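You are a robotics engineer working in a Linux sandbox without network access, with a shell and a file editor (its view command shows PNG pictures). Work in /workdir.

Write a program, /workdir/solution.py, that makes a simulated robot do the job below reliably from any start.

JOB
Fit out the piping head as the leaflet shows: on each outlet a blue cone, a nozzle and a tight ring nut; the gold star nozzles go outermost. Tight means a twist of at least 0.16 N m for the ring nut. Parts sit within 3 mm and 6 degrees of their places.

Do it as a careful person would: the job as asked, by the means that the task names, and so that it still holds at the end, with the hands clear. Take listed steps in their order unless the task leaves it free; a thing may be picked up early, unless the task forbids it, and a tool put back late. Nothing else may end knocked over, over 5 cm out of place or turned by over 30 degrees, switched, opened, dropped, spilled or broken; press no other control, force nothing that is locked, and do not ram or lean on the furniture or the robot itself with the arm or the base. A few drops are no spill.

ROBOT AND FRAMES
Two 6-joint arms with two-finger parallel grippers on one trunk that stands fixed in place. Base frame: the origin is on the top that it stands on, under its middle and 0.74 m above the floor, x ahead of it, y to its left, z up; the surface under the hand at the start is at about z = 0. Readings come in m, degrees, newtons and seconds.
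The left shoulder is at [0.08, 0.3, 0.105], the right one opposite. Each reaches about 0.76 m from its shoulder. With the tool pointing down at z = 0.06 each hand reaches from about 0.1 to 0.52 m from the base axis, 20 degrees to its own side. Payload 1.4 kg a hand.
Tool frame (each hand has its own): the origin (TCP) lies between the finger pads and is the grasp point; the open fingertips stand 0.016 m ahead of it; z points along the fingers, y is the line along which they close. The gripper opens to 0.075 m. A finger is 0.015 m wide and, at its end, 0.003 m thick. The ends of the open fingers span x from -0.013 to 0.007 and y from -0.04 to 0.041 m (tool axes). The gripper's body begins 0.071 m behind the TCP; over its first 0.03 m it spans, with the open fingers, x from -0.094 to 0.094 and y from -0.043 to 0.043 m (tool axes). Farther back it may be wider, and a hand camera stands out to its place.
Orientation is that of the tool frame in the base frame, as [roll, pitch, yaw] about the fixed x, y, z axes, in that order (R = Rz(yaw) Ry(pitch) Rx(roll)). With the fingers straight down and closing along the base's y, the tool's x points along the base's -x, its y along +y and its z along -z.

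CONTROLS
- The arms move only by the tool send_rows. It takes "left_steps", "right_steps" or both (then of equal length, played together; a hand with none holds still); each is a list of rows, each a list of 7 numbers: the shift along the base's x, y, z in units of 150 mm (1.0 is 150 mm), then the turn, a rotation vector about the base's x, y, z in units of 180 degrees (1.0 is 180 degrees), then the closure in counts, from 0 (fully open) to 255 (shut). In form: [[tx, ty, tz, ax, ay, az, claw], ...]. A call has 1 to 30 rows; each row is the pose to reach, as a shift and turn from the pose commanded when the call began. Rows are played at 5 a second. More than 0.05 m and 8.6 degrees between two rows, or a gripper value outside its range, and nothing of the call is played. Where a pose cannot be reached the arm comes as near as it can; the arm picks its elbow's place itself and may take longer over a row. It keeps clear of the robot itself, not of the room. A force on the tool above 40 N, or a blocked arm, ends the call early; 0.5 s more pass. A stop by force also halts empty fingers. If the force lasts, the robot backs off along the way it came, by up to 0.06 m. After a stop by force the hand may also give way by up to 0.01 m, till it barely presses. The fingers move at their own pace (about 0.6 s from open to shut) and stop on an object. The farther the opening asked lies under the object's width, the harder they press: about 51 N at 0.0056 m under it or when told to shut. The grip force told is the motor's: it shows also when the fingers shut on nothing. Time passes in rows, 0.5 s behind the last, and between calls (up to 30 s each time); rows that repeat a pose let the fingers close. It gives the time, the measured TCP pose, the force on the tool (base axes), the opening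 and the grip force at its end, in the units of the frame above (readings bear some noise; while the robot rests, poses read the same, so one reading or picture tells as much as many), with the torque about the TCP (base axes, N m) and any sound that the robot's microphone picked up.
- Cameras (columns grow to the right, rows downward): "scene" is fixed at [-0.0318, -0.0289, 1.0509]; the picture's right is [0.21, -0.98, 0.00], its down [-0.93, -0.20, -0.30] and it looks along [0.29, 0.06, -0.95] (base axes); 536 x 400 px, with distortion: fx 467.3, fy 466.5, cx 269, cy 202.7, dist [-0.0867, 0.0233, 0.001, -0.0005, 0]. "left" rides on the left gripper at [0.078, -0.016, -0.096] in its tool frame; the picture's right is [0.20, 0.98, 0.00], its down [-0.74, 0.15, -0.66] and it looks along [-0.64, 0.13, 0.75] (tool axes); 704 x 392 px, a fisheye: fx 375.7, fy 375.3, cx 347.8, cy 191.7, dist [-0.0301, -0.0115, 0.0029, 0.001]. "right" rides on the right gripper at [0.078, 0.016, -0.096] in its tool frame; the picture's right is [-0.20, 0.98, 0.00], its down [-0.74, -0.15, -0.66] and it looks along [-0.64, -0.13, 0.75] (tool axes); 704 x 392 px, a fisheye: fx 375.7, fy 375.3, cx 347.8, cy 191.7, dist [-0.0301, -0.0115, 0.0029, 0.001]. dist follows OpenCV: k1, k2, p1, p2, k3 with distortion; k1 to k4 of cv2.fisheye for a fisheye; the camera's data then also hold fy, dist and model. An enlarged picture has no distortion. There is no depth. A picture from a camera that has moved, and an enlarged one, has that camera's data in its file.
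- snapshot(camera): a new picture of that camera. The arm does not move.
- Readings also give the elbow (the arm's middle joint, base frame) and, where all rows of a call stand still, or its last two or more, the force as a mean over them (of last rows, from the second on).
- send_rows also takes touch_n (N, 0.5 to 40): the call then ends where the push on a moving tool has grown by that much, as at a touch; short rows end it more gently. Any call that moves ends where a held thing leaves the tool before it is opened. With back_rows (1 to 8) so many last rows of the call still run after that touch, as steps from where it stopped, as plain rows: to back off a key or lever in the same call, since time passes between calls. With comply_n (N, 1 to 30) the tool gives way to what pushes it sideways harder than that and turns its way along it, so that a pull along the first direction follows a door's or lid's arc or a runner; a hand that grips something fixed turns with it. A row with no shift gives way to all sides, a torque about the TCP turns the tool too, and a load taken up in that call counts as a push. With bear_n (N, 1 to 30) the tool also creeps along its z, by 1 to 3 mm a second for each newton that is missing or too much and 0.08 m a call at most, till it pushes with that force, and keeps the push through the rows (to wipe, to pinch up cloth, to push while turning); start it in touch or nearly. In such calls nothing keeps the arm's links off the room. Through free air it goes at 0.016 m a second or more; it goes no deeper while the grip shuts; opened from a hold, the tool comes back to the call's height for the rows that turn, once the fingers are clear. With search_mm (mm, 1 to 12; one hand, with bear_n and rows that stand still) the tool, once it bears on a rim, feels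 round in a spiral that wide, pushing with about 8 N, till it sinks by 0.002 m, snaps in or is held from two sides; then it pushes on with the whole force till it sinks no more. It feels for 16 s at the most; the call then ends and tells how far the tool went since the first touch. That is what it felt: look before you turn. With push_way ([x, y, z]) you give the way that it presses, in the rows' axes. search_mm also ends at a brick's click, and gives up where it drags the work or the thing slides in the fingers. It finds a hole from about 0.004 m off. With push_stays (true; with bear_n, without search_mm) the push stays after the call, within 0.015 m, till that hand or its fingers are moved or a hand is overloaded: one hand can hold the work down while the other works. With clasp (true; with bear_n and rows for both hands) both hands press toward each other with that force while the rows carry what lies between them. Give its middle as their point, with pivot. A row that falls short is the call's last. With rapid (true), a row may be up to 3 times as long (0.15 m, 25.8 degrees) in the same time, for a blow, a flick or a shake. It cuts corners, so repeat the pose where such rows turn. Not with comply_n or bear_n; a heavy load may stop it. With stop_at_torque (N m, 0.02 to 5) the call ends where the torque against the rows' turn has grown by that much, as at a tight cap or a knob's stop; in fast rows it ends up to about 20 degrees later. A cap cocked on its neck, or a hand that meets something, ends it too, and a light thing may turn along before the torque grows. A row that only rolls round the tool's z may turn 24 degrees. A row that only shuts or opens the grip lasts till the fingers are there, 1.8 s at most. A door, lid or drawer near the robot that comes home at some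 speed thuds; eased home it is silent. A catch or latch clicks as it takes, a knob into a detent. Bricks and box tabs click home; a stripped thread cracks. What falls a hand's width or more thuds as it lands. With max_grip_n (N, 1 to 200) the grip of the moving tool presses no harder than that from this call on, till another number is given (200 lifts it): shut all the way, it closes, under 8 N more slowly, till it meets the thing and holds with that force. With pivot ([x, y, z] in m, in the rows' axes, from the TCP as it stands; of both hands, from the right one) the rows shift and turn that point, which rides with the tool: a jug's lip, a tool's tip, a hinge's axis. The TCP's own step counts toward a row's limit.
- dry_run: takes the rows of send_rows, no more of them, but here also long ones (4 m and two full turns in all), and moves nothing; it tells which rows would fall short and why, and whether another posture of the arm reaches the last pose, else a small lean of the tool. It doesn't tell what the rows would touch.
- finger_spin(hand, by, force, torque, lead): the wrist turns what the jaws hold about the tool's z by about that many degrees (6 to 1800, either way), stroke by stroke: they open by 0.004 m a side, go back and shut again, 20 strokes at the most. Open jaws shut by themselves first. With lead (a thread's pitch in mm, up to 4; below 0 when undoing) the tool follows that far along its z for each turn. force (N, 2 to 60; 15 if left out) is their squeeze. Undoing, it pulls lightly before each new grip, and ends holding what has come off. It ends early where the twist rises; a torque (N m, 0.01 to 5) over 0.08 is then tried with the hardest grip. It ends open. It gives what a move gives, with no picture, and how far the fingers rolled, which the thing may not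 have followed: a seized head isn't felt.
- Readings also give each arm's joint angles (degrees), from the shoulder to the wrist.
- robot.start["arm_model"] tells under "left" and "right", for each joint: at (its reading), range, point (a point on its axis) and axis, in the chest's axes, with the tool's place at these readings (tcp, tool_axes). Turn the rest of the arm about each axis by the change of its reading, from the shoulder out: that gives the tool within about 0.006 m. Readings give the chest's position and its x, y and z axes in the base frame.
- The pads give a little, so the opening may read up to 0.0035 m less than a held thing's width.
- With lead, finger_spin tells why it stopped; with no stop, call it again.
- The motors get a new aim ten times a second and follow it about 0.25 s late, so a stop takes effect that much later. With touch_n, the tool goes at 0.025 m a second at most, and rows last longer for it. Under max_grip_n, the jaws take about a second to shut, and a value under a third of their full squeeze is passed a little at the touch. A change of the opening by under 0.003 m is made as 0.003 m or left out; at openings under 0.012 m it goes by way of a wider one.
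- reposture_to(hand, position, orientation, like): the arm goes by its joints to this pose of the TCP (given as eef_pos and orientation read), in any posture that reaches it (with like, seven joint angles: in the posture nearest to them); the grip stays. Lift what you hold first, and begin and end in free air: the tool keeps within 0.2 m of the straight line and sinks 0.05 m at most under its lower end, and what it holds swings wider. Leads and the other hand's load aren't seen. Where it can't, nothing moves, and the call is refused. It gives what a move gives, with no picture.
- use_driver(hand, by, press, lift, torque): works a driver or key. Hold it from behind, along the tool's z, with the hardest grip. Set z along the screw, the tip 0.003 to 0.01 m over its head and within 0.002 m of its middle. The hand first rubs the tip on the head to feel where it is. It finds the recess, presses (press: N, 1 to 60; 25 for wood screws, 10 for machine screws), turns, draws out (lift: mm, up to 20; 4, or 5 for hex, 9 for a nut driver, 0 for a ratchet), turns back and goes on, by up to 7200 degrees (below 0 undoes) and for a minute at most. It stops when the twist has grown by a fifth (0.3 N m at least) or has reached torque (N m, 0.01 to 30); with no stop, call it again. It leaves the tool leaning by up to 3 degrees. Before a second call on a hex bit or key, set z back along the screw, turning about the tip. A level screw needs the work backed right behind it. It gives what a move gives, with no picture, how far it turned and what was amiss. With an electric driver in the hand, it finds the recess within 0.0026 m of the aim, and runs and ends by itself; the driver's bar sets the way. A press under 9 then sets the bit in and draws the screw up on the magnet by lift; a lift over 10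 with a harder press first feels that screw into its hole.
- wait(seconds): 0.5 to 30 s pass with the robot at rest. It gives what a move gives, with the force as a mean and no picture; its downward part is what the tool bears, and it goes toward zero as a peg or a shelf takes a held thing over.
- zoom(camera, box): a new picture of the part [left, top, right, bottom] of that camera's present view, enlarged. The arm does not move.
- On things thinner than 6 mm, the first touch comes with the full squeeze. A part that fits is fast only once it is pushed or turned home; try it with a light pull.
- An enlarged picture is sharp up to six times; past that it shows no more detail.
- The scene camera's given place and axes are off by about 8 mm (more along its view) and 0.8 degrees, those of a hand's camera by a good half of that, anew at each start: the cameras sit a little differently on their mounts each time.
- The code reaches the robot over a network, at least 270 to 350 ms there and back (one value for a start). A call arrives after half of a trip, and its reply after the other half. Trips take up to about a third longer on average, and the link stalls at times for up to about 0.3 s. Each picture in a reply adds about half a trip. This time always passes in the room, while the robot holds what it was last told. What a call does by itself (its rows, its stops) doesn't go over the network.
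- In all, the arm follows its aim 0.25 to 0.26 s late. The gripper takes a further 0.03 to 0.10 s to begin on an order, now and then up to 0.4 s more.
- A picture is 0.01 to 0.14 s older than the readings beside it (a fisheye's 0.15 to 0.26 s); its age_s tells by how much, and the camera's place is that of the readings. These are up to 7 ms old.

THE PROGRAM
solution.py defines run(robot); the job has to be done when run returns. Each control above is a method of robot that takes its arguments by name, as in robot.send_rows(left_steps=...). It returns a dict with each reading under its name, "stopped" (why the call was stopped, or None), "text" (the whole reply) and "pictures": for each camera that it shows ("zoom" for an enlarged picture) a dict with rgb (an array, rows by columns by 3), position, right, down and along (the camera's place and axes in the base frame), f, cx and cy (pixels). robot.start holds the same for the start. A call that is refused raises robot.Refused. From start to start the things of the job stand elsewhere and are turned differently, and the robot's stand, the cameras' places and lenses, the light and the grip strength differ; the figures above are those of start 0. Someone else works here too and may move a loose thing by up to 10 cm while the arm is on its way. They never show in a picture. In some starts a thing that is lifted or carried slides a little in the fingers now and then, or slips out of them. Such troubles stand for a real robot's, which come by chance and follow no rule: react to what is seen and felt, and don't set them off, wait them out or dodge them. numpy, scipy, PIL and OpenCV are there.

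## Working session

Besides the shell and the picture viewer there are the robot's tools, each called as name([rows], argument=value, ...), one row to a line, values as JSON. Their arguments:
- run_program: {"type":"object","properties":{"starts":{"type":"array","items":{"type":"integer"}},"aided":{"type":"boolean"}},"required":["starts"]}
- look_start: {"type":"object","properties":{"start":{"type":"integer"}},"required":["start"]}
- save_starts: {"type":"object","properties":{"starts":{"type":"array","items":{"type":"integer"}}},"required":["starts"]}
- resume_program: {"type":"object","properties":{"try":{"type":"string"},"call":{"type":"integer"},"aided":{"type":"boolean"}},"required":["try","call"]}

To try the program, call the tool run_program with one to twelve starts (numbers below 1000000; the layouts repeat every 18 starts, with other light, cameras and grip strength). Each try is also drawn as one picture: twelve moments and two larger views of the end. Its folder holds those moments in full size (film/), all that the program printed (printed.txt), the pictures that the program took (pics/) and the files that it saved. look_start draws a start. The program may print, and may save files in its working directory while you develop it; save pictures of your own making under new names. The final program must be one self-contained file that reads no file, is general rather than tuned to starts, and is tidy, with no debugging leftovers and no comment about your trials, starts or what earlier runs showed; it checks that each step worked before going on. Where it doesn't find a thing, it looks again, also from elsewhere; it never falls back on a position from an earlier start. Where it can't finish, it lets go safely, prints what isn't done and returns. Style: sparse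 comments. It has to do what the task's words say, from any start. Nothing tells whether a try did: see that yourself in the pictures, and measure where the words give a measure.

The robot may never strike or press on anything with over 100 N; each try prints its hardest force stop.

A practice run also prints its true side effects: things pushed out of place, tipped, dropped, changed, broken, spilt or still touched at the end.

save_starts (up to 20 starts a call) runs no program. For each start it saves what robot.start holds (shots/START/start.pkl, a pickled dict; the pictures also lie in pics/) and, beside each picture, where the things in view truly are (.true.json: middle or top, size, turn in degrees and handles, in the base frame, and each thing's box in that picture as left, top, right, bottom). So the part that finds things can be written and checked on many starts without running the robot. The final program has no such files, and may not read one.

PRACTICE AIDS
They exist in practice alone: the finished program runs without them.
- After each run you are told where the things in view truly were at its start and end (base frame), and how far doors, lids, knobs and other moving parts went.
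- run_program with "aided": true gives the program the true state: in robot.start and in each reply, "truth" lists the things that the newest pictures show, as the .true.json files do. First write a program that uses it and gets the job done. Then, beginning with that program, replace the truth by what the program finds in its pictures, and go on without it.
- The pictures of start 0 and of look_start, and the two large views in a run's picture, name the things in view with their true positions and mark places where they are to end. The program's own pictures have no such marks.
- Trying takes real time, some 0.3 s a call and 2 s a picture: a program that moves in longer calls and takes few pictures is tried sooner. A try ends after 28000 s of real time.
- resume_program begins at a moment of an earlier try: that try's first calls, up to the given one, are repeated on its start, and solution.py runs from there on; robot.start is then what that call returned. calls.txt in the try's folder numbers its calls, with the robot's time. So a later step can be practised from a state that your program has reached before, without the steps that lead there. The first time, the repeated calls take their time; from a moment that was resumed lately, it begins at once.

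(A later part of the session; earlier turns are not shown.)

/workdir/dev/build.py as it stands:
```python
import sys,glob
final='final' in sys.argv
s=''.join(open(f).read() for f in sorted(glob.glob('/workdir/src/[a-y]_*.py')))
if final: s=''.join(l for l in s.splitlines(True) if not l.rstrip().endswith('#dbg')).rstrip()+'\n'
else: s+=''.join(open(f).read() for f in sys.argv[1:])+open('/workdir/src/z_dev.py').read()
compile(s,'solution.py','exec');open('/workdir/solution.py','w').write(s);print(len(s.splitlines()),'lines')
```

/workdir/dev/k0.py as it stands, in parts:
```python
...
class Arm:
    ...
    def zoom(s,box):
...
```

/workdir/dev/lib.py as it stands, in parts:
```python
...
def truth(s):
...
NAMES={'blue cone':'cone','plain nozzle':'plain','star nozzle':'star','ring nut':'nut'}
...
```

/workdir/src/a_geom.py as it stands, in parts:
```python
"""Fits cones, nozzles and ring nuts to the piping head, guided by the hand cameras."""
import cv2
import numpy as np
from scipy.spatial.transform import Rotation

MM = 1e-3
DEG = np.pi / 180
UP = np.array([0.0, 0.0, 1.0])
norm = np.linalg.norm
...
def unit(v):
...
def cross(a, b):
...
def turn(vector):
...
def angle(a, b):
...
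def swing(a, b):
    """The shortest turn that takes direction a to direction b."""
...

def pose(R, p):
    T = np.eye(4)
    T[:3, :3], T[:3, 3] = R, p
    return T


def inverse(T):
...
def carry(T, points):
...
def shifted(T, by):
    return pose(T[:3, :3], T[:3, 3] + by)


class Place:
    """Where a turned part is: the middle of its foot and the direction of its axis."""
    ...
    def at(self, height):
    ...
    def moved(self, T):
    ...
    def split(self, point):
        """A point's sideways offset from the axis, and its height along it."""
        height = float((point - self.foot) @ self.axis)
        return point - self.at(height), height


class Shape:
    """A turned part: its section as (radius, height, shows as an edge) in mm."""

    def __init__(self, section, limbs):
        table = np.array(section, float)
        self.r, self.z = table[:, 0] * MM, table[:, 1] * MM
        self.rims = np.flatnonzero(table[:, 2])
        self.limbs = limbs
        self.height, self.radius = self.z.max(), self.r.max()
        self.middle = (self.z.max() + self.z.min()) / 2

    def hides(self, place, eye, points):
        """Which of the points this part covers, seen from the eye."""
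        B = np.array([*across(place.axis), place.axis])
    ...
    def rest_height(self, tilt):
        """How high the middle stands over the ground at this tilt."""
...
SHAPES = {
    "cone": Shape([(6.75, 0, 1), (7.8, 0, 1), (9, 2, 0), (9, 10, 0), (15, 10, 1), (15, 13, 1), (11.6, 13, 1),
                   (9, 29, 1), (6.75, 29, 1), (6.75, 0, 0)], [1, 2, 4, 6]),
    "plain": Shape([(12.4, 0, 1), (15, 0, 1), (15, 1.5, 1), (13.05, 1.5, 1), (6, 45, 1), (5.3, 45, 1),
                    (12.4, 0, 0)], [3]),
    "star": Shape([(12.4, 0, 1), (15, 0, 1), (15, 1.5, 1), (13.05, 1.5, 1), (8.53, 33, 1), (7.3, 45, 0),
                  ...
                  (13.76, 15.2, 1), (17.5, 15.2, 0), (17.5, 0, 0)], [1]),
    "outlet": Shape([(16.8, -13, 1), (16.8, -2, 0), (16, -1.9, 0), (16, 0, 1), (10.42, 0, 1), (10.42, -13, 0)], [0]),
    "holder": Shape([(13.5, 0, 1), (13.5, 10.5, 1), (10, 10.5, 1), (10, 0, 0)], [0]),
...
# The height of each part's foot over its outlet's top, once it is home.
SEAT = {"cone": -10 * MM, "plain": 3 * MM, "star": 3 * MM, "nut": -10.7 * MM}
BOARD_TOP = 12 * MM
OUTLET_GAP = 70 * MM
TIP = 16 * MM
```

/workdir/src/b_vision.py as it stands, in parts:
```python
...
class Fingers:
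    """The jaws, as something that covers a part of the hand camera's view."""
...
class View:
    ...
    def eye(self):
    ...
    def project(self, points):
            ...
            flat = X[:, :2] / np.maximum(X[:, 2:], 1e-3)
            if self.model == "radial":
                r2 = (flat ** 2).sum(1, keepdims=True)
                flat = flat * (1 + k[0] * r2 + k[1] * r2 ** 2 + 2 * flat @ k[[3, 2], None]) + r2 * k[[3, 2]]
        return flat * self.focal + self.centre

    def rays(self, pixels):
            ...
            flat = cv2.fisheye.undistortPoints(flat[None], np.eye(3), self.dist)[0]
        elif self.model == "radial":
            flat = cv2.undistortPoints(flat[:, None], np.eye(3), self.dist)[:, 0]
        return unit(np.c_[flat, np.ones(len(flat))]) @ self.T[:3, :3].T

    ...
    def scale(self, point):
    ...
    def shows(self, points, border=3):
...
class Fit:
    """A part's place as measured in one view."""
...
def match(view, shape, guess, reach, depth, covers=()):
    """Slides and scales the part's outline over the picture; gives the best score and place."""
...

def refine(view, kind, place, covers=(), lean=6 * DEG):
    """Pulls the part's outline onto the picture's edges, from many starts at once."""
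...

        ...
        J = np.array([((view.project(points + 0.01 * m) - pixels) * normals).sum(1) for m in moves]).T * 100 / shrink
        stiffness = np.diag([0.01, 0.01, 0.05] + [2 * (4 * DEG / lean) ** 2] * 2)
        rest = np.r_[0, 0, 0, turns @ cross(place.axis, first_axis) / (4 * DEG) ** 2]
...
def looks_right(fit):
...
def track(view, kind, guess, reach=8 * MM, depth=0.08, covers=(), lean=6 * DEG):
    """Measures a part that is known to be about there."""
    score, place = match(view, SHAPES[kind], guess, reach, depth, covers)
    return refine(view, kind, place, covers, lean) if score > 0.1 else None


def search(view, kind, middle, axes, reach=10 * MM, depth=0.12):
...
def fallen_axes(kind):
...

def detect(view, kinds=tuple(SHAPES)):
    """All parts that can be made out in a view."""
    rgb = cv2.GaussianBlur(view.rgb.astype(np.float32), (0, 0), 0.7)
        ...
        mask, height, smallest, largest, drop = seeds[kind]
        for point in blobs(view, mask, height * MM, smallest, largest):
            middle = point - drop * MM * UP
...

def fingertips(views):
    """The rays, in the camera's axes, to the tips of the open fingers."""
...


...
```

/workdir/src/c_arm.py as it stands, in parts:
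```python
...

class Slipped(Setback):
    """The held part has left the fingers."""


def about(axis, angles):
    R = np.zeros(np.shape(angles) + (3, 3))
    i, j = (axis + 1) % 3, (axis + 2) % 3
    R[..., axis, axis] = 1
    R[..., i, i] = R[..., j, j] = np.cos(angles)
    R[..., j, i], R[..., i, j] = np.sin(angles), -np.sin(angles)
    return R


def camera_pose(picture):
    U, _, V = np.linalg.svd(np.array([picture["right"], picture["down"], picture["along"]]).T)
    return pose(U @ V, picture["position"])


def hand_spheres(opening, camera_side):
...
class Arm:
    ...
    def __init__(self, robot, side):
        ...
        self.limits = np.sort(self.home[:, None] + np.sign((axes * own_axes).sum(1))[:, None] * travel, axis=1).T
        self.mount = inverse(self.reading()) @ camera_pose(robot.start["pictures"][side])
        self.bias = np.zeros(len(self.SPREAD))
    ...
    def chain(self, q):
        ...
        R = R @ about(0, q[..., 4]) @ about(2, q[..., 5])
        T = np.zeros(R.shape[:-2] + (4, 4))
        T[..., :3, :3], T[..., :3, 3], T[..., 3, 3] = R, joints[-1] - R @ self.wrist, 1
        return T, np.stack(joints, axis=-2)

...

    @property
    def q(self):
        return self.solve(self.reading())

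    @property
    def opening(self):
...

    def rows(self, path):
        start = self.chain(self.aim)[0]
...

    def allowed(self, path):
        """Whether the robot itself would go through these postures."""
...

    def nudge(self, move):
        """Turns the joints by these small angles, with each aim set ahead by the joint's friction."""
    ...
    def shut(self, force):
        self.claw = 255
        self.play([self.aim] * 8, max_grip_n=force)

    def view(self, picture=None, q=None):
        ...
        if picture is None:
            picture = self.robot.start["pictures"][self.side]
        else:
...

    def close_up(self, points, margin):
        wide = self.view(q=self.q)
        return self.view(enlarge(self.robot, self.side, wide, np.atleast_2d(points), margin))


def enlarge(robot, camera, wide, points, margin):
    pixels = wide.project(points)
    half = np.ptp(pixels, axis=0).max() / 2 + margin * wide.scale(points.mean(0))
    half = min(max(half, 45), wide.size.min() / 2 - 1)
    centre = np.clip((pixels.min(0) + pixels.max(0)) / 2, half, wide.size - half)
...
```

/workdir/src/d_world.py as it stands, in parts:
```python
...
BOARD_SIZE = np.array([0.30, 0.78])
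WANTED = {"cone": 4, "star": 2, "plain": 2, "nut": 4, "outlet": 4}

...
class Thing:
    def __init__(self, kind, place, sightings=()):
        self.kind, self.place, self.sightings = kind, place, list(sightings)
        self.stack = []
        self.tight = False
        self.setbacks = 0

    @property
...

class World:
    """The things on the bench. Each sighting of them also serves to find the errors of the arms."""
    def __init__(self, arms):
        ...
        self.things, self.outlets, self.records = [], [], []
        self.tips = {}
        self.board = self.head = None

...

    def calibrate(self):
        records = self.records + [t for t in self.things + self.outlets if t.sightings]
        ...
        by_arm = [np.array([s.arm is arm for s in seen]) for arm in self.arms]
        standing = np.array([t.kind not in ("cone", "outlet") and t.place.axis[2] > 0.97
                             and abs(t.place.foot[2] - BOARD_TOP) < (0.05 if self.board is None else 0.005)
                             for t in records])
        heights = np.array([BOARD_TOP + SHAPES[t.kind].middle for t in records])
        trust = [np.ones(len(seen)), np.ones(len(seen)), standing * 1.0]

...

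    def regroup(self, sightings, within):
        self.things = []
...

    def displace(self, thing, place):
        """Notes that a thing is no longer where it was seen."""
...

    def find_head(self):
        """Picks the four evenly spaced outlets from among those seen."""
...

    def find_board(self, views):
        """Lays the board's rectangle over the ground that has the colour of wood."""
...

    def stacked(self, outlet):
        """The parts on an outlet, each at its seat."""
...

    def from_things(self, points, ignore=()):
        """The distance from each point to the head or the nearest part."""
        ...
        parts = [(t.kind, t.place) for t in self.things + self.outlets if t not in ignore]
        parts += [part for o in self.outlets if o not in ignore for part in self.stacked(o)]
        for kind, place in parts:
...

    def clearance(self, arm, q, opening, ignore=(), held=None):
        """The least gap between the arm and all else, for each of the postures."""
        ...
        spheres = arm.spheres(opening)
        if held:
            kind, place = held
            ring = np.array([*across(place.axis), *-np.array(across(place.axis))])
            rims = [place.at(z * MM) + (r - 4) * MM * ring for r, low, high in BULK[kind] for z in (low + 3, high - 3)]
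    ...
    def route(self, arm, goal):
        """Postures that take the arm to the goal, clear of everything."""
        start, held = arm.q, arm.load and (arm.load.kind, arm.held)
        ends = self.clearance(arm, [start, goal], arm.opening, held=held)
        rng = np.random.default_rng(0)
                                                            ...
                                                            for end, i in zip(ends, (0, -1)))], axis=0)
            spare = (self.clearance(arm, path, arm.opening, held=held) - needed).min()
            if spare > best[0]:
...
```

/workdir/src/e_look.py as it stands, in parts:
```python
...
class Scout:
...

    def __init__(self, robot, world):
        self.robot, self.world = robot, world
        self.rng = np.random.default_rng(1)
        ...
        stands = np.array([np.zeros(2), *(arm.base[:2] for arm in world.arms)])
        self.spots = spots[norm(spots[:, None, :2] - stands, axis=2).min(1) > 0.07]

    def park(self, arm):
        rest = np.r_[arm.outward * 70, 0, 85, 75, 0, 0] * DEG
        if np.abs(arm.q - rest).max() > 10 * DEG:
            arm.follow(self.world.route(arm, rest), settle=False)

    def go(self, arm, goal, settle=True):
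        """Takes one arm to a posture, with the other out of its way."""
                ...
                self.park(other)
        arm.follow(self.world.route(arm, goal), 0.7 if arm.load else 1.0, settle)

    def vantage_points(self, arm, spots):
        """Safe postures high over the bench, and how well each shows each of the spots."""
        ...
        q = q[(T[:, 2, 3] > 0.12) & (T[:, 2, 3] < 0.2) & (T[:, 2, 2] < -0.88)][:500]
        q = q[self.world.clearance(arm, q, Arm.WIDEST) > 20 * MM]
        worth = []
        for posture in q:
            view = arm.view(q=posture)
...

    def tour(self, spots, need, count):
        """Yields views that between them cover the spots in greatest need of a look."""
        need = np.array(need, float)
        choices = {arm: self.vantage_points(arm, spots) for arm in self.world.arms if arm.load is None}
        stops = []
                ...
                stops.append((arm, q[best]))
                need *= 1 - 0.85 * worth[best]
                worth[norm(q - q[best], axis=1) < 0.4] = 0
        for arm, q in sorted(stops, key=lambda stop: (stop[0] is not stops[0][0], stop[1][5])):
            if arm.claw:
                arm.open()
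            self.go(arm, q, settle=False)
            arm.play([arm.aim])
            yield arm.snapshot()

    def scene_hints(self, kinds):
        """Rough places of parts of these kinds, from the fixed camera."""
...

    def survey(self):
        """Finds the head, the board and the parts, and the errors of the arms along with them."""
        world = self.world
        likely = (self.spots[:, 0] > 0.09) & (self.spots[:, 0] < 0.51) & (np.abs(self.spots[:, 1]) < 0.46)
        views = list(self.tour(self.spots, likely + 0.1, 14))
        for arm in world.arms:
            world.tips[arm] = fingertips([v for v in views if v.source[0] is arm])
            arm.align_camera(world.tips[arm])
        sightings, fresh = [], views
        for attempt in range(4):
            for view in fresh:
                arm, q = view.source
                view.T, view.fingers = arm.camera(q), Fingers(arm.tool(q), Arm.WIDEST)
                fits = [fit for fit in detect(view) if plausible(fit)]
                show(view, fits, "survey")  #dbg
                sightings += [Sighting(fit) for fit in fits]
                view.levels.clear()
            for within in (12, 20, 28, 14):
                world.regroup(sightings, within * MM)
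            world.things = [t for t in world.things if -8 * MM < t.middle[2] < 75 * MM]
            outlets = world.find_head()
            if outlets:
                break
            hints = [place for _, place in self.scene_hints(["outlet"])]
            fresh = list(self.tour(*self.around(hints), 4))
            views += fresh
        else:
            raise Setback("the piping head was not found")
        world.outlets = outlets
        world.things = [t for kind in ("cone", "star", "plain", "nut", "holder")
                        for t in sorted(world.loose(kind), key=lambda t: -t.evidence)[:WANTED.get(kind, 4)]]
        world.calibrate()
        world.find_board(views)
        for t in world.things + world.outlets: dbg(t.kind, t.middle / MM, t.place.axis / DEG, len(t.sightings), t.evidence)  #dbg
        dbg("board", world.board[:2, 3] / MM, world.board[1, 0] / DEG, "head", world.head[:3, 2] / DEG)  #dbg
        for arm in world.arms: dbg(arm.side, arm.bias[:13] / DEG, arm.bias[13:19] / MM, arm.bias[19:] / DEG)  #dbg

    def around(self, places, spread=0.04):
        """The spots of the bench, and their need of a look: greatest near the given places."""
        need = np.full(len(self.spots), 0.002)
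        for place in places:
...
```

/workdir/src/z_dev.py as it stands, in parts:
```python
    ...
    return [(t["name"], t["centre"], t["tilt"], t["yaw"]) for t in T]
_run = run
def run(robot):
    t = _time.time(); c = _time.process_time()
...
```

```bash
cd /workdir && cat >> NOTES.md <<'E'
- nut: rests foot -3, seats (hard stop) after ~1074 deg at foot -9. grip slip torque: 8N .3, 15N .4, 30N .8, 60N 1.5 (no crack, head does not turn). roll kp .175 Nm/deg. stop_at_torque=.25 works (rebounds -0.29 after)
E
cp -r src dev/src_v1
python3 - <<'E'
def sub(p,pairs):
    s=open(p).read()
    for a,b in pairs:
        assert s.count(a)==1,(p,a,s.count(a))
        s=s.replace(a,b)
    open(p,'w').write(s)
def cut(p,a,b,new):
    s=open(p).read();i=s.index(a);j=s.index(b,i) if b else len(s)
    open(p,'w').write(s[:i]+new+s[j:])
open('dev/ed.py','w').write('''def sub(p,*pairs):
    s=open(p).read()
    for a,b in zip(pairs[::2],pairs[1::2]):
        assert s.count(a)==1,(p,a,s.count(a))
        s=s.replace(a,b)
    open(p,'w').write(s)
def cut(p,a,b,new):
    s=open(p).read();i=s.index(a);j=s.index(b,i) if b else len(s)
    open(p,'w').write(s[:i]+new+s[j:])
A,B,C,D,E,F,G=('/workdir/src/%s.py'%n for n in 'a_geom b_vision c_arm d_world e_look f_plan g_job'.split())
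''')
sub('src/a_geom.py',[
('''import cv2
''','''import itertools

import cv2
'''),
('''def pose(R, p):
    T = np.eye(4)
    T[:3, :3], T[:3, 3] = R, p
    return T
''','''def about(axis, angles):
    R = np.zeros(np.shape(angles) + (3, 3))
    i, j = (axis + 1) % 3, (axis + 2) % 3
    R[..., axis, axis] = 1
    R[..., i, i] = R[..., j, j] = np.cos(angles)
    R[..., j, i], R[..., i, j] = np.sin(angles), -np.sin(angles)
    return R


def pose(R, p):
    T = np.zeros(np.broadcast_shapes(np.shape(R)[:-2], np.shape(p)[:-1]) + (4, 4))
    T[..., :3, :3], T[..., :3, 3], T[..., 3, 3] = R, p, 1
    return T
'''),
('''    return pose(T[:3, :3], T[:3, 3] + by)''','''    return pose(T[..., :3, :3], T[..., :3, 3] + by)'''),
('''        return point - self.at(height), height
''','''        return point - self.at(height), height

    def raised(self, height):
        return Place(self.at(height), self.axis)

    def frame(self, side):
        """A frame at the foot, with z along the axis and y as near as can be to the given direction."""
        x = unit(cross(side, self.axis))
        return pose(np.array([x, cross(self.axis, x), self.axis]).T, self.foot)


def aligned(T, held, place):
    """The tool pose nearest to T that has the held part at this place."""
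    R = swing(T[:3, :3] @ held.axis, place.axis) @ T[:3, :3]
    return pose(R, place.foot - R @ held.foot)
'''),
('''[(16.8, -13, 1), (16.8, -2, 0), (16, -1.9, 0), (16, 0, 1), (10.42, 0, 1), (10.42, -13, 0)]''','''[(17, -13, 1), (17, -2, 0), (16.2, -1.9, 0), (16.2, 0, 1), (10.54, 0, 1), (10.54, -13, 0)]'''),
('''"nut": -10.7 * MM}''','''"nut": -9 * MM}
THREAD_LENGTH, THREAD_PITCH = 6 * MM, 2 * MM'''),
])
cut('src/c_arm.py','def about(','def camera_pose','')
cut('src/c_arm.py','class Slipped','def camera_pose','')
sub('src/c_arm.py',[('''        T = np.zeros(R.shape[:-2] + (4, 4))
        T[..., :3, :3], T[..., :3, 3], T[..., 3, 3] = R, joints[-1] - R @ self.wrist, 1
        return T, np.stack(joints, axis=-2)''','''        return pose(R, joints[-1] - R @ self.wrist), np.stack(joints, axis=-2)''')])
cut('src/c_arm.py','    def allowed(','    def nudge(','''    def path(self, postures, pace=1.0):
        path = [self.aim]
        for q in postures:
            path += self.line(path[-1], q, pace)
        return path[1:]

    def allowed(self, postures):
        """Whether the robot itself would go through these postures."""
        path = self.path(postures)
        reply = self.robot.dry_run(**{self.side + "_steps": self.rows(path[::-(len(path) // 30 + 1)][::-1])})
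        if "would fall short" in reply["text"]: dbg("dry", reply["text"][:300])  #dbg
        return "would fall short" not in reply["text"]

    def play(self, path, **options):
        path = np.clip(path, self.limits[0] + 0.3 * DEG, self.limits[1] - 0.3 * DEG)
        for first in range(0, len(path), 30):
            rows = path[first:first + 30]
            try:
                self.state = self.robot.send_rows(**{self.side + "_steps": self.rows(rows)}, **options)
            except self.robot.Refused as refusal:
                raise Setback(f"a move of the {self.side} arm was refused: {refusal}") from refusal
            self.aim = rows[-1]
            trace(self)  #dbg
            stop = self.state["stopped"]
            if stop or np.abs(self.aim - self.q)[:5].max() > 8 * DEG:
                self.aim = self.q
                if "stop_at_torque" in options and "torque" in str(stop):
                    return
                raise Setback(f"the {self.side} arm stopped: {stop or 'it fell behind its aim'}")
            if self.load and self.empty:
                raise Setback(f"the {self.load.kind} is no longer in the {self.side} hand")

    def wiggle(self, drift=0):
        """A fading wiggle of the aim, which frees the joints from their friction."""
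        sizes = np.repeat(np.linspace(1.3, 0.7, 6) * (-1) ** np.arange(6), 2)
        centres = np.linspace(self.aim, self.aim + drift, len(sizes))
        self.play([*(centres + sizes[:, None] * self.FRICTION * [1, 1, -1, 1, 1, 1]), centres[-1]], rapid=True)

    def settle(self, trust=0.6):
        """Lets the joints come to their aim, and notes where that is."""
        self.wiggle()
        self.aim = self.aim + trust * (self.q - self.aim)

    def press(self, by):
        """Leans lightly on what the held part touches, while wiggling it home."""
        self.play([self.q], rapid=True)
        self.wiggle(np.nan_to_num(self.joints_for(shifted(self.tool(), by)) - self.q))

    def sweep(self, path, **options):
        """Plays a smooth path, with each aim set ahead by the joint's friction."""
        way = np.clip(np.diff(np.vstack([self.q, path]), axis=0) / (0.15 * DEG), -1, 1)
        self.play(path + 0.9 * way * self.FRICTION, rapid=True, **options)

''')
sub('src/c_arm.py',[('''    def rows(self''','''    @property
    def empty(self):
        return self.opening < 6 * MM

    def rows(self'''),('[self.aim] * 8','[self.aim] * 4')])
cut('src/c_arm.py','    def close_up(',None,'''    def close_up(self, points, margin):
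        wide, points = self.view(q=self.q), np.atleast_2d(points)
        pixels = wide.project(points)
        half = np.ptp(pixels, axis=0).max() / 2 + margin * wide.scale(points.mean(0))
        half = min(max(half, 45), wide.size.min() / 2 - 1)
        centre = np.clip((pixels.min(0) + pixels.max(0)) / 2, half, wide.size - half)
        box = [int(v) for v in (*(centre - half), *(centre + half))]
        return self.view(self.robot.zoom(camera=self.side, box=box)["pictures"]["zoom"])
''')
sub('src/b_vision.py',[
('''            if self.model == "radial":
                r2 = (flat ** 2).sum(1, keepdims=True)
                flat = flat * (1 + k[0] * r2 + k[1] * r2 ** 2 + 2 * flat @ k[[3, 2], None]) + r2 * k[[3, 2]]
''',''),
('''        elif self.model == "radial":
            flat = cv2.undistortPoints(flat[:, None], np.eye(3), self.dist)[:, 0]
''',''),
('def refine(view, kind, place, covers=(), lean=6 * DEG):','def refine(view, kind, place, covers=(), lean=6 * DEG, fixed_depth=False):'),
('np.diag([0.01, 0.01, 0.05] +','np.diag([0.01, 0.01, 1e5 if fixed_depth else 0.05] +'),
('return refine(view, kind, place, covers, lean) if score','return refine(view, kind, place, covers, lean, depth == 0) if score'),
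('def detect(view, kinds=tuple(SHAPES)):\n    """All parts that can be made out in a view."""','def detect(view, kinds=tuple(SHAPES), rise=0.0):\n    """All parts that can be made out in a view, at about this height over the board."""'),
('blobs(view, mask, height * MM, smallest','blobs(view, mask, height * MM + rise, smallest'),
])
sub('src/d_world.py',[
('''        self.stack = []
        self.tight = False
        self.setbacks = 0
''',''),
('''class World:''','''class Outlet(Thing):
    def __init__(self, nozzle):
        super().__init__("outlet", None)
        self.wanted, self.filled = ("cone", nozzle, "nut"), 0
        self.turned, self.tight = 0.0, False

    @property
    def next(self):
        return self.wanted[self.filled]

    def stack(self):
        """The parts on the outlet, each at its seat."""
        return [(kind, self.place.raised(SEAT[kind])) for kind in self.wanted[:self.filled]]


class World:'''),
('''        self.tips = {}
''','''        self.tips, self.misses = {}, []
'''),
('''        standing = np.array([t.kind not in ("cone", "outlet") and t.place.axis[2] > 0.97
                             and abs(t.place.foot[2] - BOARD_TOP) < (0.05 if self.board is None else 0.005)
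                             for t in records])
        heights = np.array([BOARD_TOP + SHAPES[t.kind].middle for t in records])
''','''        heights = np.array([self.footing(t) + SHAPES[t.kind].middle for t in records])
        standing, heights = np.isfinite(heights), np.nan_to_num(heights)
'''),
('''    def calibrate(self):''','''    def footing(self, thing):
        """The height of the ground on which a thing stands upright; NaN if that is in doubt."""
        if thing.kind == "outlet" or thing.place.axis[2] < 0.97:
            return np.nan
        if self.board is None:
            return np.nan if thing.kind == "cone" else BOARD_TOP
        beyond = outside(np.abs(carry(inverse(self.board), thing.place.foot)[:2]) - BOARD_SIZE / 2)
        ground = BOARD_TOP * (beyond < 0)
        return ground if abs(beyond) > 8 * MM and abs(thing.place.foot[2] - ground) < 7 * MM else np.nan

    def calibrate(self):'''),
('''for part in self.stacked(o)]''','''for part in o.stack()]'''),
('WANTED = {"cone": 4, "star": 2, "plain": 2, "nut": 4, "outlet": 4}','STOCK = {"cone": 4, "star": 2, "plain": 2, "nut": 4, "holder": 4}\nNOZZLES = ("star", "plain", "plain", "star")'),
])
cut('src/d_world.py','    def stacked(','    def from_things','')
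cut('src/d_world.py','    def regroup(','    def displace','''    def group(self, sightings, within):
        things = []
        for s in sorted(sightings, key=lambda s: -s.pixels * s.quality):
            thing = self.assign(s, [t for t in things if all(o.q is not s.q for o in t.sightings)], within)
            if thing:
                thing.sightings.append(s)
            else:
                things.append(Thing(s.kind, s.place, [s]))
        return things

    def take_in(self, fits):
        """Adds the parts that were not known to be there."""
        for fit in fits:
            known = self.things + [Thing(*part) for o in self.outlets for part in o.stack()]
            missed = sum(kind == fit.kind and norm(place - fit.middle) < 12 * MM for kind, place in self.misses)
            if missed < 2 and not self.assign(Sighting(fit), known, 14 * MM) and self.from_things(fit.middle[None]) > 0:
                dbg("  new", fit.kind, fit.middle / MM, fit.place.axis, fit.quality)  #dbg
                self.things.append(Thing(fit.kind, fit.place, [Sighting(fit)]))

    def remove(self, thing):
        self.displace(thing, thing.place)
        self.things.remove(thing)

''')
cut('src/d_world.py','    def find_head(','    def find_board','''    def find_head(self, found):
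        """Picks the four evenly spaced outlets from among those seen; tells whether there are such."""
        best, chosen = 0, []
        for a, b in itertools.combinations(sorted(found, key=lambda t: -t.middle[1]), 2):
            if abs(norm(a.middle - b.middle) - 3 * OUTLET_GAP) < 15 * MM:
                spots = np.linspace(a.middle, b.middle, 4)
                row = [min(found, key=lambda t: norm(t.middle - spot)) for spot in spots]
                evidence = sum(t.evidence for t in row)
                if max(norm(t.middle - spot) for t, spot in zip(row, spots)) < 12 * MM and evidence > best:
                    best, chosen = evidence, row
        if chosen and not self.outlets:
            self.outlets = [Outlet(nozzle) for nozzle in NOZZLES]
        for outlet, seen in zip(self.outlets, chosen):
            self.displace(outlet, seen.place)
            outlet.sightings = seen.sightings
        return bool(chosen)

''')
sub('src/e_look.py',[
('arm.follow(self.world.route(arm, rest), settle=False)','arm.play(arm.path(self.world.route(arm, rest)))'),
('''    def go(self, arm, goal, settle=True):''','''    def go(self, arm, goal):'''),
('''arm.follow(self.world.route(arm, goal), 0.7 if arm.load else 1.0, settle)''','''arm.play(arm.path(self.world.route(arm, goal), 0.7 if arm.load else 1.0))'''),
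('''self.world.clearance(arm, q, Arm.WIDEST) >''','''self.world.clearance(arm, q, Arm.WIDEST, loaded=True) >'''),
(''' for arm in self.world.arms if arm.load is None}''',''' for arm in self.world.arms}'''),
('''            if arm.claw:
                arm.open()
            self.go(arm, q, settle=False)
            arm.play([arm.aim])
''','''            self.go(arm, q)
            if arm.load:
                arm.play([arm.aim])
            else:
                arm.open()
'''),
])
sub('src/d_world.py',[
('ignore=(), held=None):','ignore=(), loaded=False):'),
('''        if held:
            kind, place = held
''','''        if loaded and arm.load:
            kind, place = arm.load.kind, arm.held
'''),
('''        start, held = arm.q, arm.load and (arm.load.kind, arm.held)
        ends = self.clearance(arm, [start, goal], arm.opening, held=held)''','''        start = arm.q
        ends = self.clearance(arm, [start, goal], arm.opening, loaded=True)'''),
('path, arm.opening, held=held)','path, arm.opening, loaded=True)'),
])
cut('src/e_look.py','    def scene_hints',None,'''    def survey(self):
        """Finds the head, the board and the parts, and the errors of the arms along with them."""
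        world = self.world
        likely = (self.spots[:, 0] > 0.09) & (self.spots[:, 0] < 0.51) & (np.abs(self.spots[:, 1]) < 0.46)
        views, sightings = [], []
        for count in (14, 10, 10):
            fresh = list(self.tour(likely + 0.1, count))
            views += fresh
            for arm in (arm for arm in world.arms if arm not in world.tips):
                world.tips[arm] = fingertips([v for v in views if v.source[0] is arm])
                arm.align_camera(world.tips[arm])
            for i, view in enumerate(fresh): view.index = i  #dbg
            for view in fresh:
                arm, q = view.source
                view.T, view.fingers = arm.camera(q), Fingers(arm.tool(q), Arm.WIDEST)
                fits = [fit for fit in detect(view) if plausible(fit)]
                show(view, fits, f"survey{view.index:02d}")  #dbg
                sightings += [Sighting(fit) for fit in fits]
                view.levels.clear()
            for within in (12, 20, 28, 14):
                world.things = world.group(sightings, within * MM)
                world.calibrate()
            world.things = [t for t in world.things if -8 * MM < t.middle[2] < 75 * MM]
            if world.find_head(world.loose("outlet")):
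                break
        else:
            raise Setback("the piping head was not found")
        world.things = [t for kind, count in STOCK.items()
                        for t in sorted(world.loose(kind), key=lambda t: -t.evidence)[:count]]
        world.calibrate()
        world.find_board(views)
        world.calibrate()
        for t in world.things + world.outlets: dbg(t.kind, t.middle / MM, t.place.axis / DEG, len(t.sightings), t.evidence)  #dbg
        dbg("board", world.board[:2, 3] / MM, world.board[1, 0] / DEG, "head", world.head[:3, 2] / DEG)  #dbg
        for arm in world.arms: dbg(arm.side, arm.bias[:13] / DEG, arm.bias[13:19] / MM, arm.bias[19:] / DEG)  #dbg

    def widening(self, places):
        """Yields views of ever more of the bench around these places."""
        for spread, count in ((0.07, 3), (0.15, 6), (0.4, 12), (2.0, 14)):
            yield from self.tour(sum((np.exp(-0.5 * (norm(self.spots[:, :2] - place[:2], axis=1) / spread) ** 2)
                                      for place in places), 0.01 * self.unseen), count)

    def seek(self, kind, count):
        """Looks round until so many loose parts of a kind are known; tells whether they are."""
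        for view in self.widening([place for missed, place in self.world.misses if missed == kind][-1:]):
            fits = [fit for fit in detect(view, STOCK) + detect(view, [kind], HEAD_RISE) + scan(view, kind)
                    if plausible(fit)]
            show(view, fits, "seek")  #dbg
            self.world.take_in(fits)
            if len(self.world.loose(kind)) >= count:
                return True
        return False

    def seek_head(self):
        """Finds the head anew, by its outlets or by what is on them."""
        world, sightings = self.world, []
        for view in self.widening([outlet.middle for outlet in world.outlets]):
            fits = [outlet_under(fit) for fit in detect(view, SEAT, HEAD_RISE)] + detect(view, ["outlet"])
            show(view, fits, "head")  #dbg
            sightings += [Sighting(fit) for fit in fits
                          if plausible(fit) and fit.place.foot[2] > 40 * MM and fit.place.axis[2] > 0.9]
            if world.find_head(world.group(sightings, 14 * MM)):
                world.calibrate()
                return
        raise Setback("the piping head was not found")


def outlet_under(fit):
    return Fit(fit.view, "outlet", fit.place.raised(-SEAT[fit.kind]), fit.quality, 0.6 * fit.share)


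def plausible(fit):
    return fit.quality > 0.4 and on_bench(fit.middle) and -0.04 < fit.middle[2] < 0.11 and norm(fit.middle[:2]) > 0.06
''')
sub('src/e_look.py',[
('def vantage_points(self, arm, spots):','def vantage_points(self, arm):'),
('        worth = []\n','        spots, worth = self.spots, []\n'),
('def tour(self, spots, need, count):','def tour(self, need, count):'),
('self.vantage_points(arm, spots)','self.vantage_points(arm)'),
('''                need *= 1 - 0.85 * worth[best]
''','''                need *= 1 - 0.85 * worth[best]
                self.unseen *= 1 - 0.5 * worth[best]
'''),
('''.min(1) > 0.07]
''','''.min(1) > 0.07]
        self.unseen = np.ones(len(self.spots))
''')])
sub('src/a_geom.py',[('OUTLET_GAP = 70','HEAD_RISE = 45 * MM\nOUTLET_GAP = 70')])
sub('src/b_vision.py',[('def fingertips(views):','''def scan(view, kind):
    """Looks for a fallen part by its outline alone, all over the near ground."""
    shape = SHAPES[kind]
    x, y = np.mgrid[-0.3:0.3:0.05, -0.3:0.3:0.05].reshape(2, -1)
    middles = np.c_[x + view.eye[0], y + view.eye[1], np.full(x.size, 18 * MM)]
    middles = middles[view.shows(middles) & on_bench(middles) & (norm(middles - view.eye, axis=1) < 0.36)]
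    rough = [max((match(view, shape, Place(middle - shape.middle * axis, axis), 27 * MM, 0)
                  for axis in fallen_axes(kind)), key=lambda found: found[0]) for middle in middles]
    rough.sort(key=lambda found: -found[0])
    fits = [search(view, kind, place.at(shape.middle), fallen_axes(kind)) for _, place in rough[:6]]
    return [fit for fit in fits if fit and fit.quality > 0.5 and fit.share > 0.6]


def fingertips(views):''')])
E
cat > src/f_plan.py <<'E'


# ---------------------------------------------------------------- choosing grasps

LEANS = np.arange(-180, 180, 6) * DEG
# At this lean the wrist is over the nut, and the backs of the fingers pass the next nozzle.
NUT_LEAN = 12 * DEG
JAWS = {"cone": 44 * MM, "plain": 42 * MM, "star": 42 * MM, "nut": 58 * MM}
# Over the outlet's top: where a part's foot comes to rest, where it begins to go on, and where it is clear.
STOPS = {"cone": (-10, 3, 15), "plain": (3, 22, 32), "star": (3, 22, 32), "nut": (-3, 8, 56)}
LIFT = 42 * MM
# The tilts at which a part can be let go on the board, each with the tilt at which it comes to rest.
RELEASES = {"cone": {0: 0, 14: 0, 55: 55, 66: 55, 110: 110}, "plain": {0: 0, 11: 0, 22: 0, 101: 101},
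            "star": {0: 0, 11: 0, 22: 0, 100: 100}, "nut": {0: 0, 25: 0, 90: 90, 180: 180}}
REGRASP_COST = 5.0


def grip(kind, lean):
    """A part's place in the tool frame, when the hand leans toward its camera by this much from the part's axis."""
    corner = 5 * abs(np.cos(lean)) + 6 * abs(np.sin(lean))
    height = {"cone": 15 + corner if abs(lean) < 57 * DEG else 11.5,
              "nut": 9 + 1.4 * np.cos(lean) * (corner - 5)}.get(kind, 18)
    return Place([0, 0, TIP - 5 * MM], [-np.sin(lean), 0, -np.cos(lean)]).raised(-height * MM)


def lifted(T, height, way=UP):
    """The tool drawn back by this much, as nearly along the given way as the jaws allow."""
    closing = T[..., :3, 1]
    return shifted(T, height * unit(way - (closing @ way)[..., None] * closing))


class Planner:
    """Picks the hand and the grasp, and where to set a part down if one grasp will not do."""

    def __init__(self, world):
        self.world = world
        self.failed = []

    def costs(self, arm, kind, frames, grips, ignore, lift=LIFT, way=UP):
        """The tool's pose and its awkwardness, for each frame of the part and each grip."""
        T = frames[..., None, :, :] @ np.array([inverse(held.frame([0, 1.0, 0])) for held in grips])
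        costs = np.full(T.shape[:-2], np.inf)
        open_ = T[..., 2, 2] < -0.5
        poses = T[open_]
        q = arm.joints_for(np.array([lifted(poses, height, way) for height in (0, 10 * MM, lift)]))
        slack = arm.slack(q).min(0)
        reached = slack > 2 * DEG
        open_[open_] = reached
        if reached.any():
            gaps = np.array([self.world.clearance(arm, each, JAWS[kind], ignore) for each in q[:, reached]])
            cost = (2 * (1 + poses[reached, 2, 2]) + 8 * poses[reached, 2, 1] ** 2 + 0.1 * q[0, reached, 5] ** 2
                    + 4 * np.exp(-slack[reached] / (4 * DEG)) + 2 * np.exp(-gaps / (4 * MM)).sum(0))
            costs[open_] = np.where(gaps.min(0) > -2 * MM, cost, np.inf)
        for other, where in self.failed:
            if other is arm:
                costs += 3 * ((norm(T[..., :3, 3] - where[:3, 3], axis=-1) < 0.025)
                              & ((T[..., :3, :3] * where[:3, :3]).sum((-1, -2)) > 2.7))
        return T, costs

    def round_about(self, arm, kind, place, grips, *more):
        """The same for a part at one place, from all sides."""
        frames = place.frame(cross(UP, place.axis) + [0, 1e-6, 0]) @ pose(about(2, np.arange(0, 360, 10) * DEG), 0 * UP)
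        return self.costs(arm, kind, frames, grips, *more)

    def picks(self, arm, part):
        lowest = part.middle[2] - SHAPES[part.kind].rest_height(angle(part.place.axis, UP))
        sunk = max(0, BOARD_TOP * (lowest > BOARD_TOP / 2) - lowest)
        place = Place(part.place.foot + sunk * UP, part.place.axis)
        T, costs = self.round_about(arm, part.kind, place, [grip(part.kind, lean) for lean in LEANS], [part])
        return shifted(T, -sunk * UP), costs

    def mounts(self, arm, outlet, kind, grips):
        rest, _, clear = np.array(STOPS[kind]) * MM
        place = Place(outlet.place.at(rest), self.world.head[:3, 2])
        return self.round_about(arm, kind, place, grips, [outlet], clear - rest, place.axis)

    def mount_costs(self, outlet):
        """What it costs each arm to put the next part on, at each lean."""
        best, scope = (NUT_LEAN, 13 * DEG) if outlet.next == "nut" else (0, 55 * DEG)
        usable = np.abs(LEANS - best) < scope
        costs = np.full((len(self.world.arms), len(LEANS)), np.inf)
        for row, arm in zip(costs, self.world.arms):
            grips = [grip(outlet.next, lean) for lean in LEANS[usable]]
            row[usable] = self.mounts(arm, outlet, outlet.next, grips)[1].min(0)
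        return costs + 2.5 * ((LEANS - best) / scope) ** 2

    def resting_frames(self, kind, ignore):
        """Frames in which to let a part go, by tilt, free spot of the board, heading and side."""
        x, y = np.mgrid[-0.11:0.111:0.02, -0.34:0.341:0.02].reshape(2, -1)
        points = carry(self.world.board, np.c_[x, y, np.full(x.size, BOARD_TOP)])
        room = self.world.from_things(points + 8 * MM * UP, ignore)
        spots = []
        for i in np.argsort(-room):
            if room[i] > min(35 * MM, 0.8 * room.max()) and all(norm(points[i] - spot) > 0.09 for spot in spots):
                spots.append(points[i])
        shape, tilts = SHAPES[kind], np.radians(list(RELEASES[kind]))
        heights = np.array([shape.rest_height(tilt) for tilt in tilts])
        R = (about(2, np.arange(0, 360, 30)[:, None] * DEG) @ about(1, tilts[:, None, None, None])
             @ about(2, np.array([0, np.pi])))
        middles = (np.array(spots) + heights[:, None, None] * UP)[:, :, None, None]
        return pose(R, middles - shape.middle * R[..., 2])

    def next_pair(self, outlets):
        """The part and the outlet to do next, from the matching that needs the least regrasping."""
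        pairs = []
        for kind in sorted({outlet.next for outlet in outlets}):
            parts, targets = self.world.loose(kind), [outlet for outlet in outlets if outlet.next == kind]
            if parts:
                picks = np.array([[self.picks(arm, part)[1].min(0) for arm in self.world.arms] for part in parts])
                direct = (picks[:, None] + [self.mount_costs(outlet) for outlet in targets]).min((2, 3))
                apart = np.array([[norm(part.middle - outlet.middle) for outlet in targets] for part in parts])
                detour = np.minimum(picks.min((1, 2)), 100)[:, None] + 2 * REGRASP_COST
                costs = np.minimum(direct, detour) + 2 * apart
                pairs += [(costs[i, j], parts[i], targets[j]) for i, j in zip(*linear_sum_assignment(costs))]
        return min(pairs, key=lambda pair: pair[0])[1:]

    def detours(self, part, mount):
        """For each arm and lean, the cost of going on by setting the part down, and the tool's pose for that."""
        frames = self.resting_frames(part.kind, [part])
        grips = [grip(part.kind, lean) for lean in LEANS]
        tables = [self.costs(arm, part.kind, frames, grips, [part]) for arm in self.world.arms]
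        costs = np.stack([table for _, table in tables], axis=-2)
        tilts, rests = np.array(list(RELEASES[part.kind].items())).T
        ahead = mount
        for _ in range(4):
            lying = (costs + ahead).min((3, 4, 5))
            lying[tilts % 180 == 0] = lying[tilts % 180 == 0].min(2, keepdims=True)
            after = lying[np.searchsorted(tilts, rests)] + ((tilts - rests)[:, None, None] / 14) ** 2
            total = (costs + after[..., None, None, None] + REGRASP_COST).reshape(-1, *mount.shape)
            ahead = np.minimum(mount, total.min(0))
        poses = tables[0][0].reshape(-1, len(LEANS), 4, 4)
        return total.min(0), poses[total.argmin(0), np.arange(len(LEANS))]

    def grasp(self, part, outlet):
        """The arm, its pose and grip, and the pose in which to set the part down if it cannot go on at once."""
        arms = self.world.arms
        poses, picks = (np.array(each) for each in zip(*(self.picks(arm, part) for arm in arms)))
        mount = self.mount_costs(outlet)
        detour, releases = np.full_like(mount, np.inf), None
        for _ in range(40):
            if releases is None and not (picks + mount[:, None]).min() < picks.min() + REGRASP_COST:
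                detour, releases = self.detours(part, mount)
            total = picks + np.minimum(mount, detour)[:, None]
            side, spin, lean = np.unravel_index(total.argmin(), total.shape)
            if np.isinf(total.min()):
                break
            arm, T = arms[side], poses[side, spin, lean]
            dbg("plan", arm.side, "lean", LEANS[lean] / DEG, "pick", picks[side, spin, lean], "mount", mount[side, lean], "detour", detour[side, lean], arm.joints_for(T) / DEG)  #dbg
            if self.reaches(arm, T):
                release = releases[side, lean] if detour[side, lean] < mount[side, lean] else None
                return arm, T, grip(part.kind, LEANS[lean]), release
            picks[side] += 1.5 * ((poses[side, ..., :3, :3] * T[:3, :3]).sum((-1, -2)) > 2.9)
            picks[side, spin, lean] = np.inf
        raise Setback(f"no way to grasp a {part.kind} was found")

    def reaches(self, arm, T):
        try:
            return arm.allowed(self.world.route(arm, arm.joints_for(lifted(T, LIFT))) + [arm.joints_for(T)])
        except Setback:
            return False
E
cat > src/g_job.py <<'E'


# ---------------------------------------------------------------- the job

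CARRY_GRIP, TURN_GRIP, TWIST_GRIP = 15, 18, 35
# The wrist's friction reads as up to about 0.2 N m, so this much leaves well over 0.16 N m on the nut.
TIGHT_READING = 0.5


def sound(fit, quality=0.4):
    return fit is not None and fit.quality > quality and fit.share > 0.45


class Fitter:
    def __init__(self, robot):
        self.arms = [Arm(robot, side) for side in ("left", "right")]
        self.world = World(self.arms)
        self.scout, self.planner = Scout(self.world), Planner(self.world)
        self.lost = dict.fromkeys(SEAT, 0)

    def locate(self, arm, part):
        """A close look at a loose part; forgets the part if it is not there."""
        view = arm.close_up(part.middle, 42 * MM)
        fit = track(view, part.kind, part.place, 14 * MM, lean=10 * DEG)
        if not sound(fit, 0.5):
            fits = [fit, search(view, part.kind, part.middle, [UP, *fallen_axes(part.kind)], 14 * MM)]
            fit = max(filter(sound, fits), key=lambda f: f.quality, default=None)
        show(view, [fit], "locate")  #dbg
        if fit is None or not looks_right(fit):
            self.world.remove(part)
            self.world.misses.append((part.kind, part.middle))
            raise Setback(f"a {part.kind} is not where it was seen")
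        dbg("  see", part.kind, fit.quality, fit.share, fit.middle / MM, (fit.middle - part.middle) / MM, fit.place.axis / DEG)  #dbg
        return self.world.observe(part, fit)

    def check_grip(self, arm, view=None):
        """Measures how the part lies in the fingers; gives its place."""
        kind = arm.load.kind
        guess = arm.held.moved(arm.tool())
        middle = guess.at(SHAPES[kind].middle)
        view = view or arm.close_up(middle, 36 * MM)
        fit = track(view, kind, guess, lean=10 * DEG)
        if not sound(fit, 0.5):
            axes = [turn(arm.tool()[:3, 1] * lean) @ guess.axis for lean in np.arange(-48, 49, 12) * DEG]
            fit = max((f for f in (fit, search(view, kind, middle, axes)) if sound(f, 0.3)),
                      key=lambda f: f.quality, default=None)
        show(view, [fit], "grip")  #dbg
        if fit is None:
            raise Setback(f"the {kind} is not to be seen in the {arm.side} hand")
        was = arm.held  #dbg
        arm.held = fit.place.moved(view.fingers.to_tool)
        dbg("  grip", fit.quality, fit.share, "change", (arm.held.foot - was.foot) / MM, angle(was.axis, arm.held.axis) / DEG, "w", arm.opening / MM)  #dbg
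        return fit.place

    def locate_outlet(self, view, outlet, covers=()):
        """The fits of an outlet and of the topmost thing on it, or None if they are not to be seen."""
        kind, guess = (outlet.stack() or [("outlet", outlet.place)])[-1]
        top = track(view, kind, guess, 12 * MM, 0.04, covers, 3 * DEG)
        if not sound(top) or (outlet.filled and not looks_right(top)):
            show(view, [top], "nooutlet", covers)  #dbg
            return None
        base = top
        if outlet.filled:
            base = outlet_under(top)
            covers = [*covers, *((SHAPES[k], base.place.raised(SEAT[k])) for k, _ in outlet.stack())]
            seen = track(view, "outlet", Place(base.place.foot, self.world.head[:3, 2]), 3 * MM, 0, covers, 0.2 * DEG)
            if seen: dbg("  under", seen.quality, seen.share, (seen.middle - base.middle) / MM)  #dbg
            if seen and seen.quality > 0.4 and norm(seen.middle - base.middle) < 2.5 * MM:
                base = seen
        show(view, [top, base], "outlet", covers)  #dbg
        dbg("  outlet", kind, top.quality, top.share, base.place.foot / MM, (base.middle - outlet.middle) / MM, top.place.axis / DEG)  #dbg
        return base, top

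    def hover(self, arm, T):
        goal = arm.joints_for(T)
        if arm.slack(goal) < -6 * DEG:
            raise Setback(f"the {arm.side} arm cannot reach there")
        self.scout.go(arm, np.clip(goal, arm.limits[0] + 2 * DEG, arm.limits[1] - 2 * DEG))
        arm.settle()

    def withdraw(self, arm, height, way=UP):
        T = arm.tool()
        while height > 5 * MM and arm.slack(arm.joints_for(lifted(T, height, way))) < -DEG:
            height -= 5 * MM
        arm.glide(lifted(T, height, way), within=3 * MM, tries=1)

    def pick(self, arm, part, T, held):
        planned = held.moved(T)
        self.hover(arm, lifted(T, LIFT))
        arm.open(JAWS[part.kind])
        self.world.take_in(fit for fit in detect(arm.snapshot(), STOCK) if plausible(fit) and fit.quality > 0.5)
        for height, within in ((18 * MM, 2 * MM), (0, 1.2 * MM)):
            place = self.locate(arm, part)
            if norm(place.foot - planned.foot) > 15 * MM or angle(place.axis, planned.axis) > 12 * DEG:
                raise Setback(f"a {part.kind} lies otherwise than it seemed")
            T = aligned(T, held, place)
            arm.glide(lifted(T, height), within=within, tries=4)
        arm.shut(CARRY_GRIP)
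        if arm.empty:
            self.planner.failed.append((arm, T))
            raise Setback(f"the {arm.side} hand missed the {part.kind}")
        self.world.remove(part)
        arm.load, arm.held = part, place.moved(inverse(arm.tool()))
        self.withdraw(arm, LIFT)
        self.check_grip(arm)

    def set_down(self, arm, T, held):
        """Lets the part go on the board, where it would be with this pose and grip."""
        part, place = arm.load, held.moved(T)
        self.hover(arm, lifted(aligned(T, arm.held, place), LIFT))
        self.check_grip(arm)
        T = aligned(T, arm.held, place)
        arm.glide(lifted(T, 4 * MM), within=1.5 * MM, tries=3)
        arm.press(-7 * MM * UP)
        part.place = self.check_grip(arm)
        arm.open(JAWS[part.kind])
        self.world.things.append(part)
        self.withdraw(arm, LIFT)
        self.locate(arm, part)

    def aim_at(self, arm, outlet):
        """Brings the held part beside and over an outlet and looks; gives the line along which it has to go."""
        kind = arm.load.kind
        rest, _, clear = np.array(STOPS[kind]) * MM
        for _ in range(3):
            poses, costs = self.planner.mounts(arm, outlet, kind, [arm.held])
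            if np.isinf(costs.min()):
                raise Setback(f"the {kind} cannot go on as it is held")
            T, axis = poses[costs.argmin(), 0], self.world.head[:3, 2]
            self.hover(arm, shifted(T, (clear - rest) * axis + 16 * MM * unit(cross(T[:3, 1], axis))))
            view = arm.close_up([outlet.middle, arm.held.moved(arm.tool()).at(SHAPES[kind].middle)], 32 * MM)
            found = self.locate_outlet(view, outlet, [(SHAPES[kind], self.check_grip(arm, view))])
            if found and norm(found[0].middle - outlet.middle) < 12 * MM:
                top = Sighting(found[1])
                base = self.world.observe(outlet, found[0])
                foot = top.place.at(-SEAT["cone"]) if top.kind == "cone" else base.foot
                return Place(foot, base.axis + self.world.head[:3, 2])
            self.scout.seek_head()
        raise Setback("an outlet is not to be seen")

    def mount(self, arm, outlet):
        part = arm.load
        rest, mouth, clear = np.array(STOPS[part.kind]) * MM

        def over(height):
            return aligned(arm.tool(), arm.held, line.raised(height))

        for _ in range(3):
            line = self.aim_at(arm, outlet)
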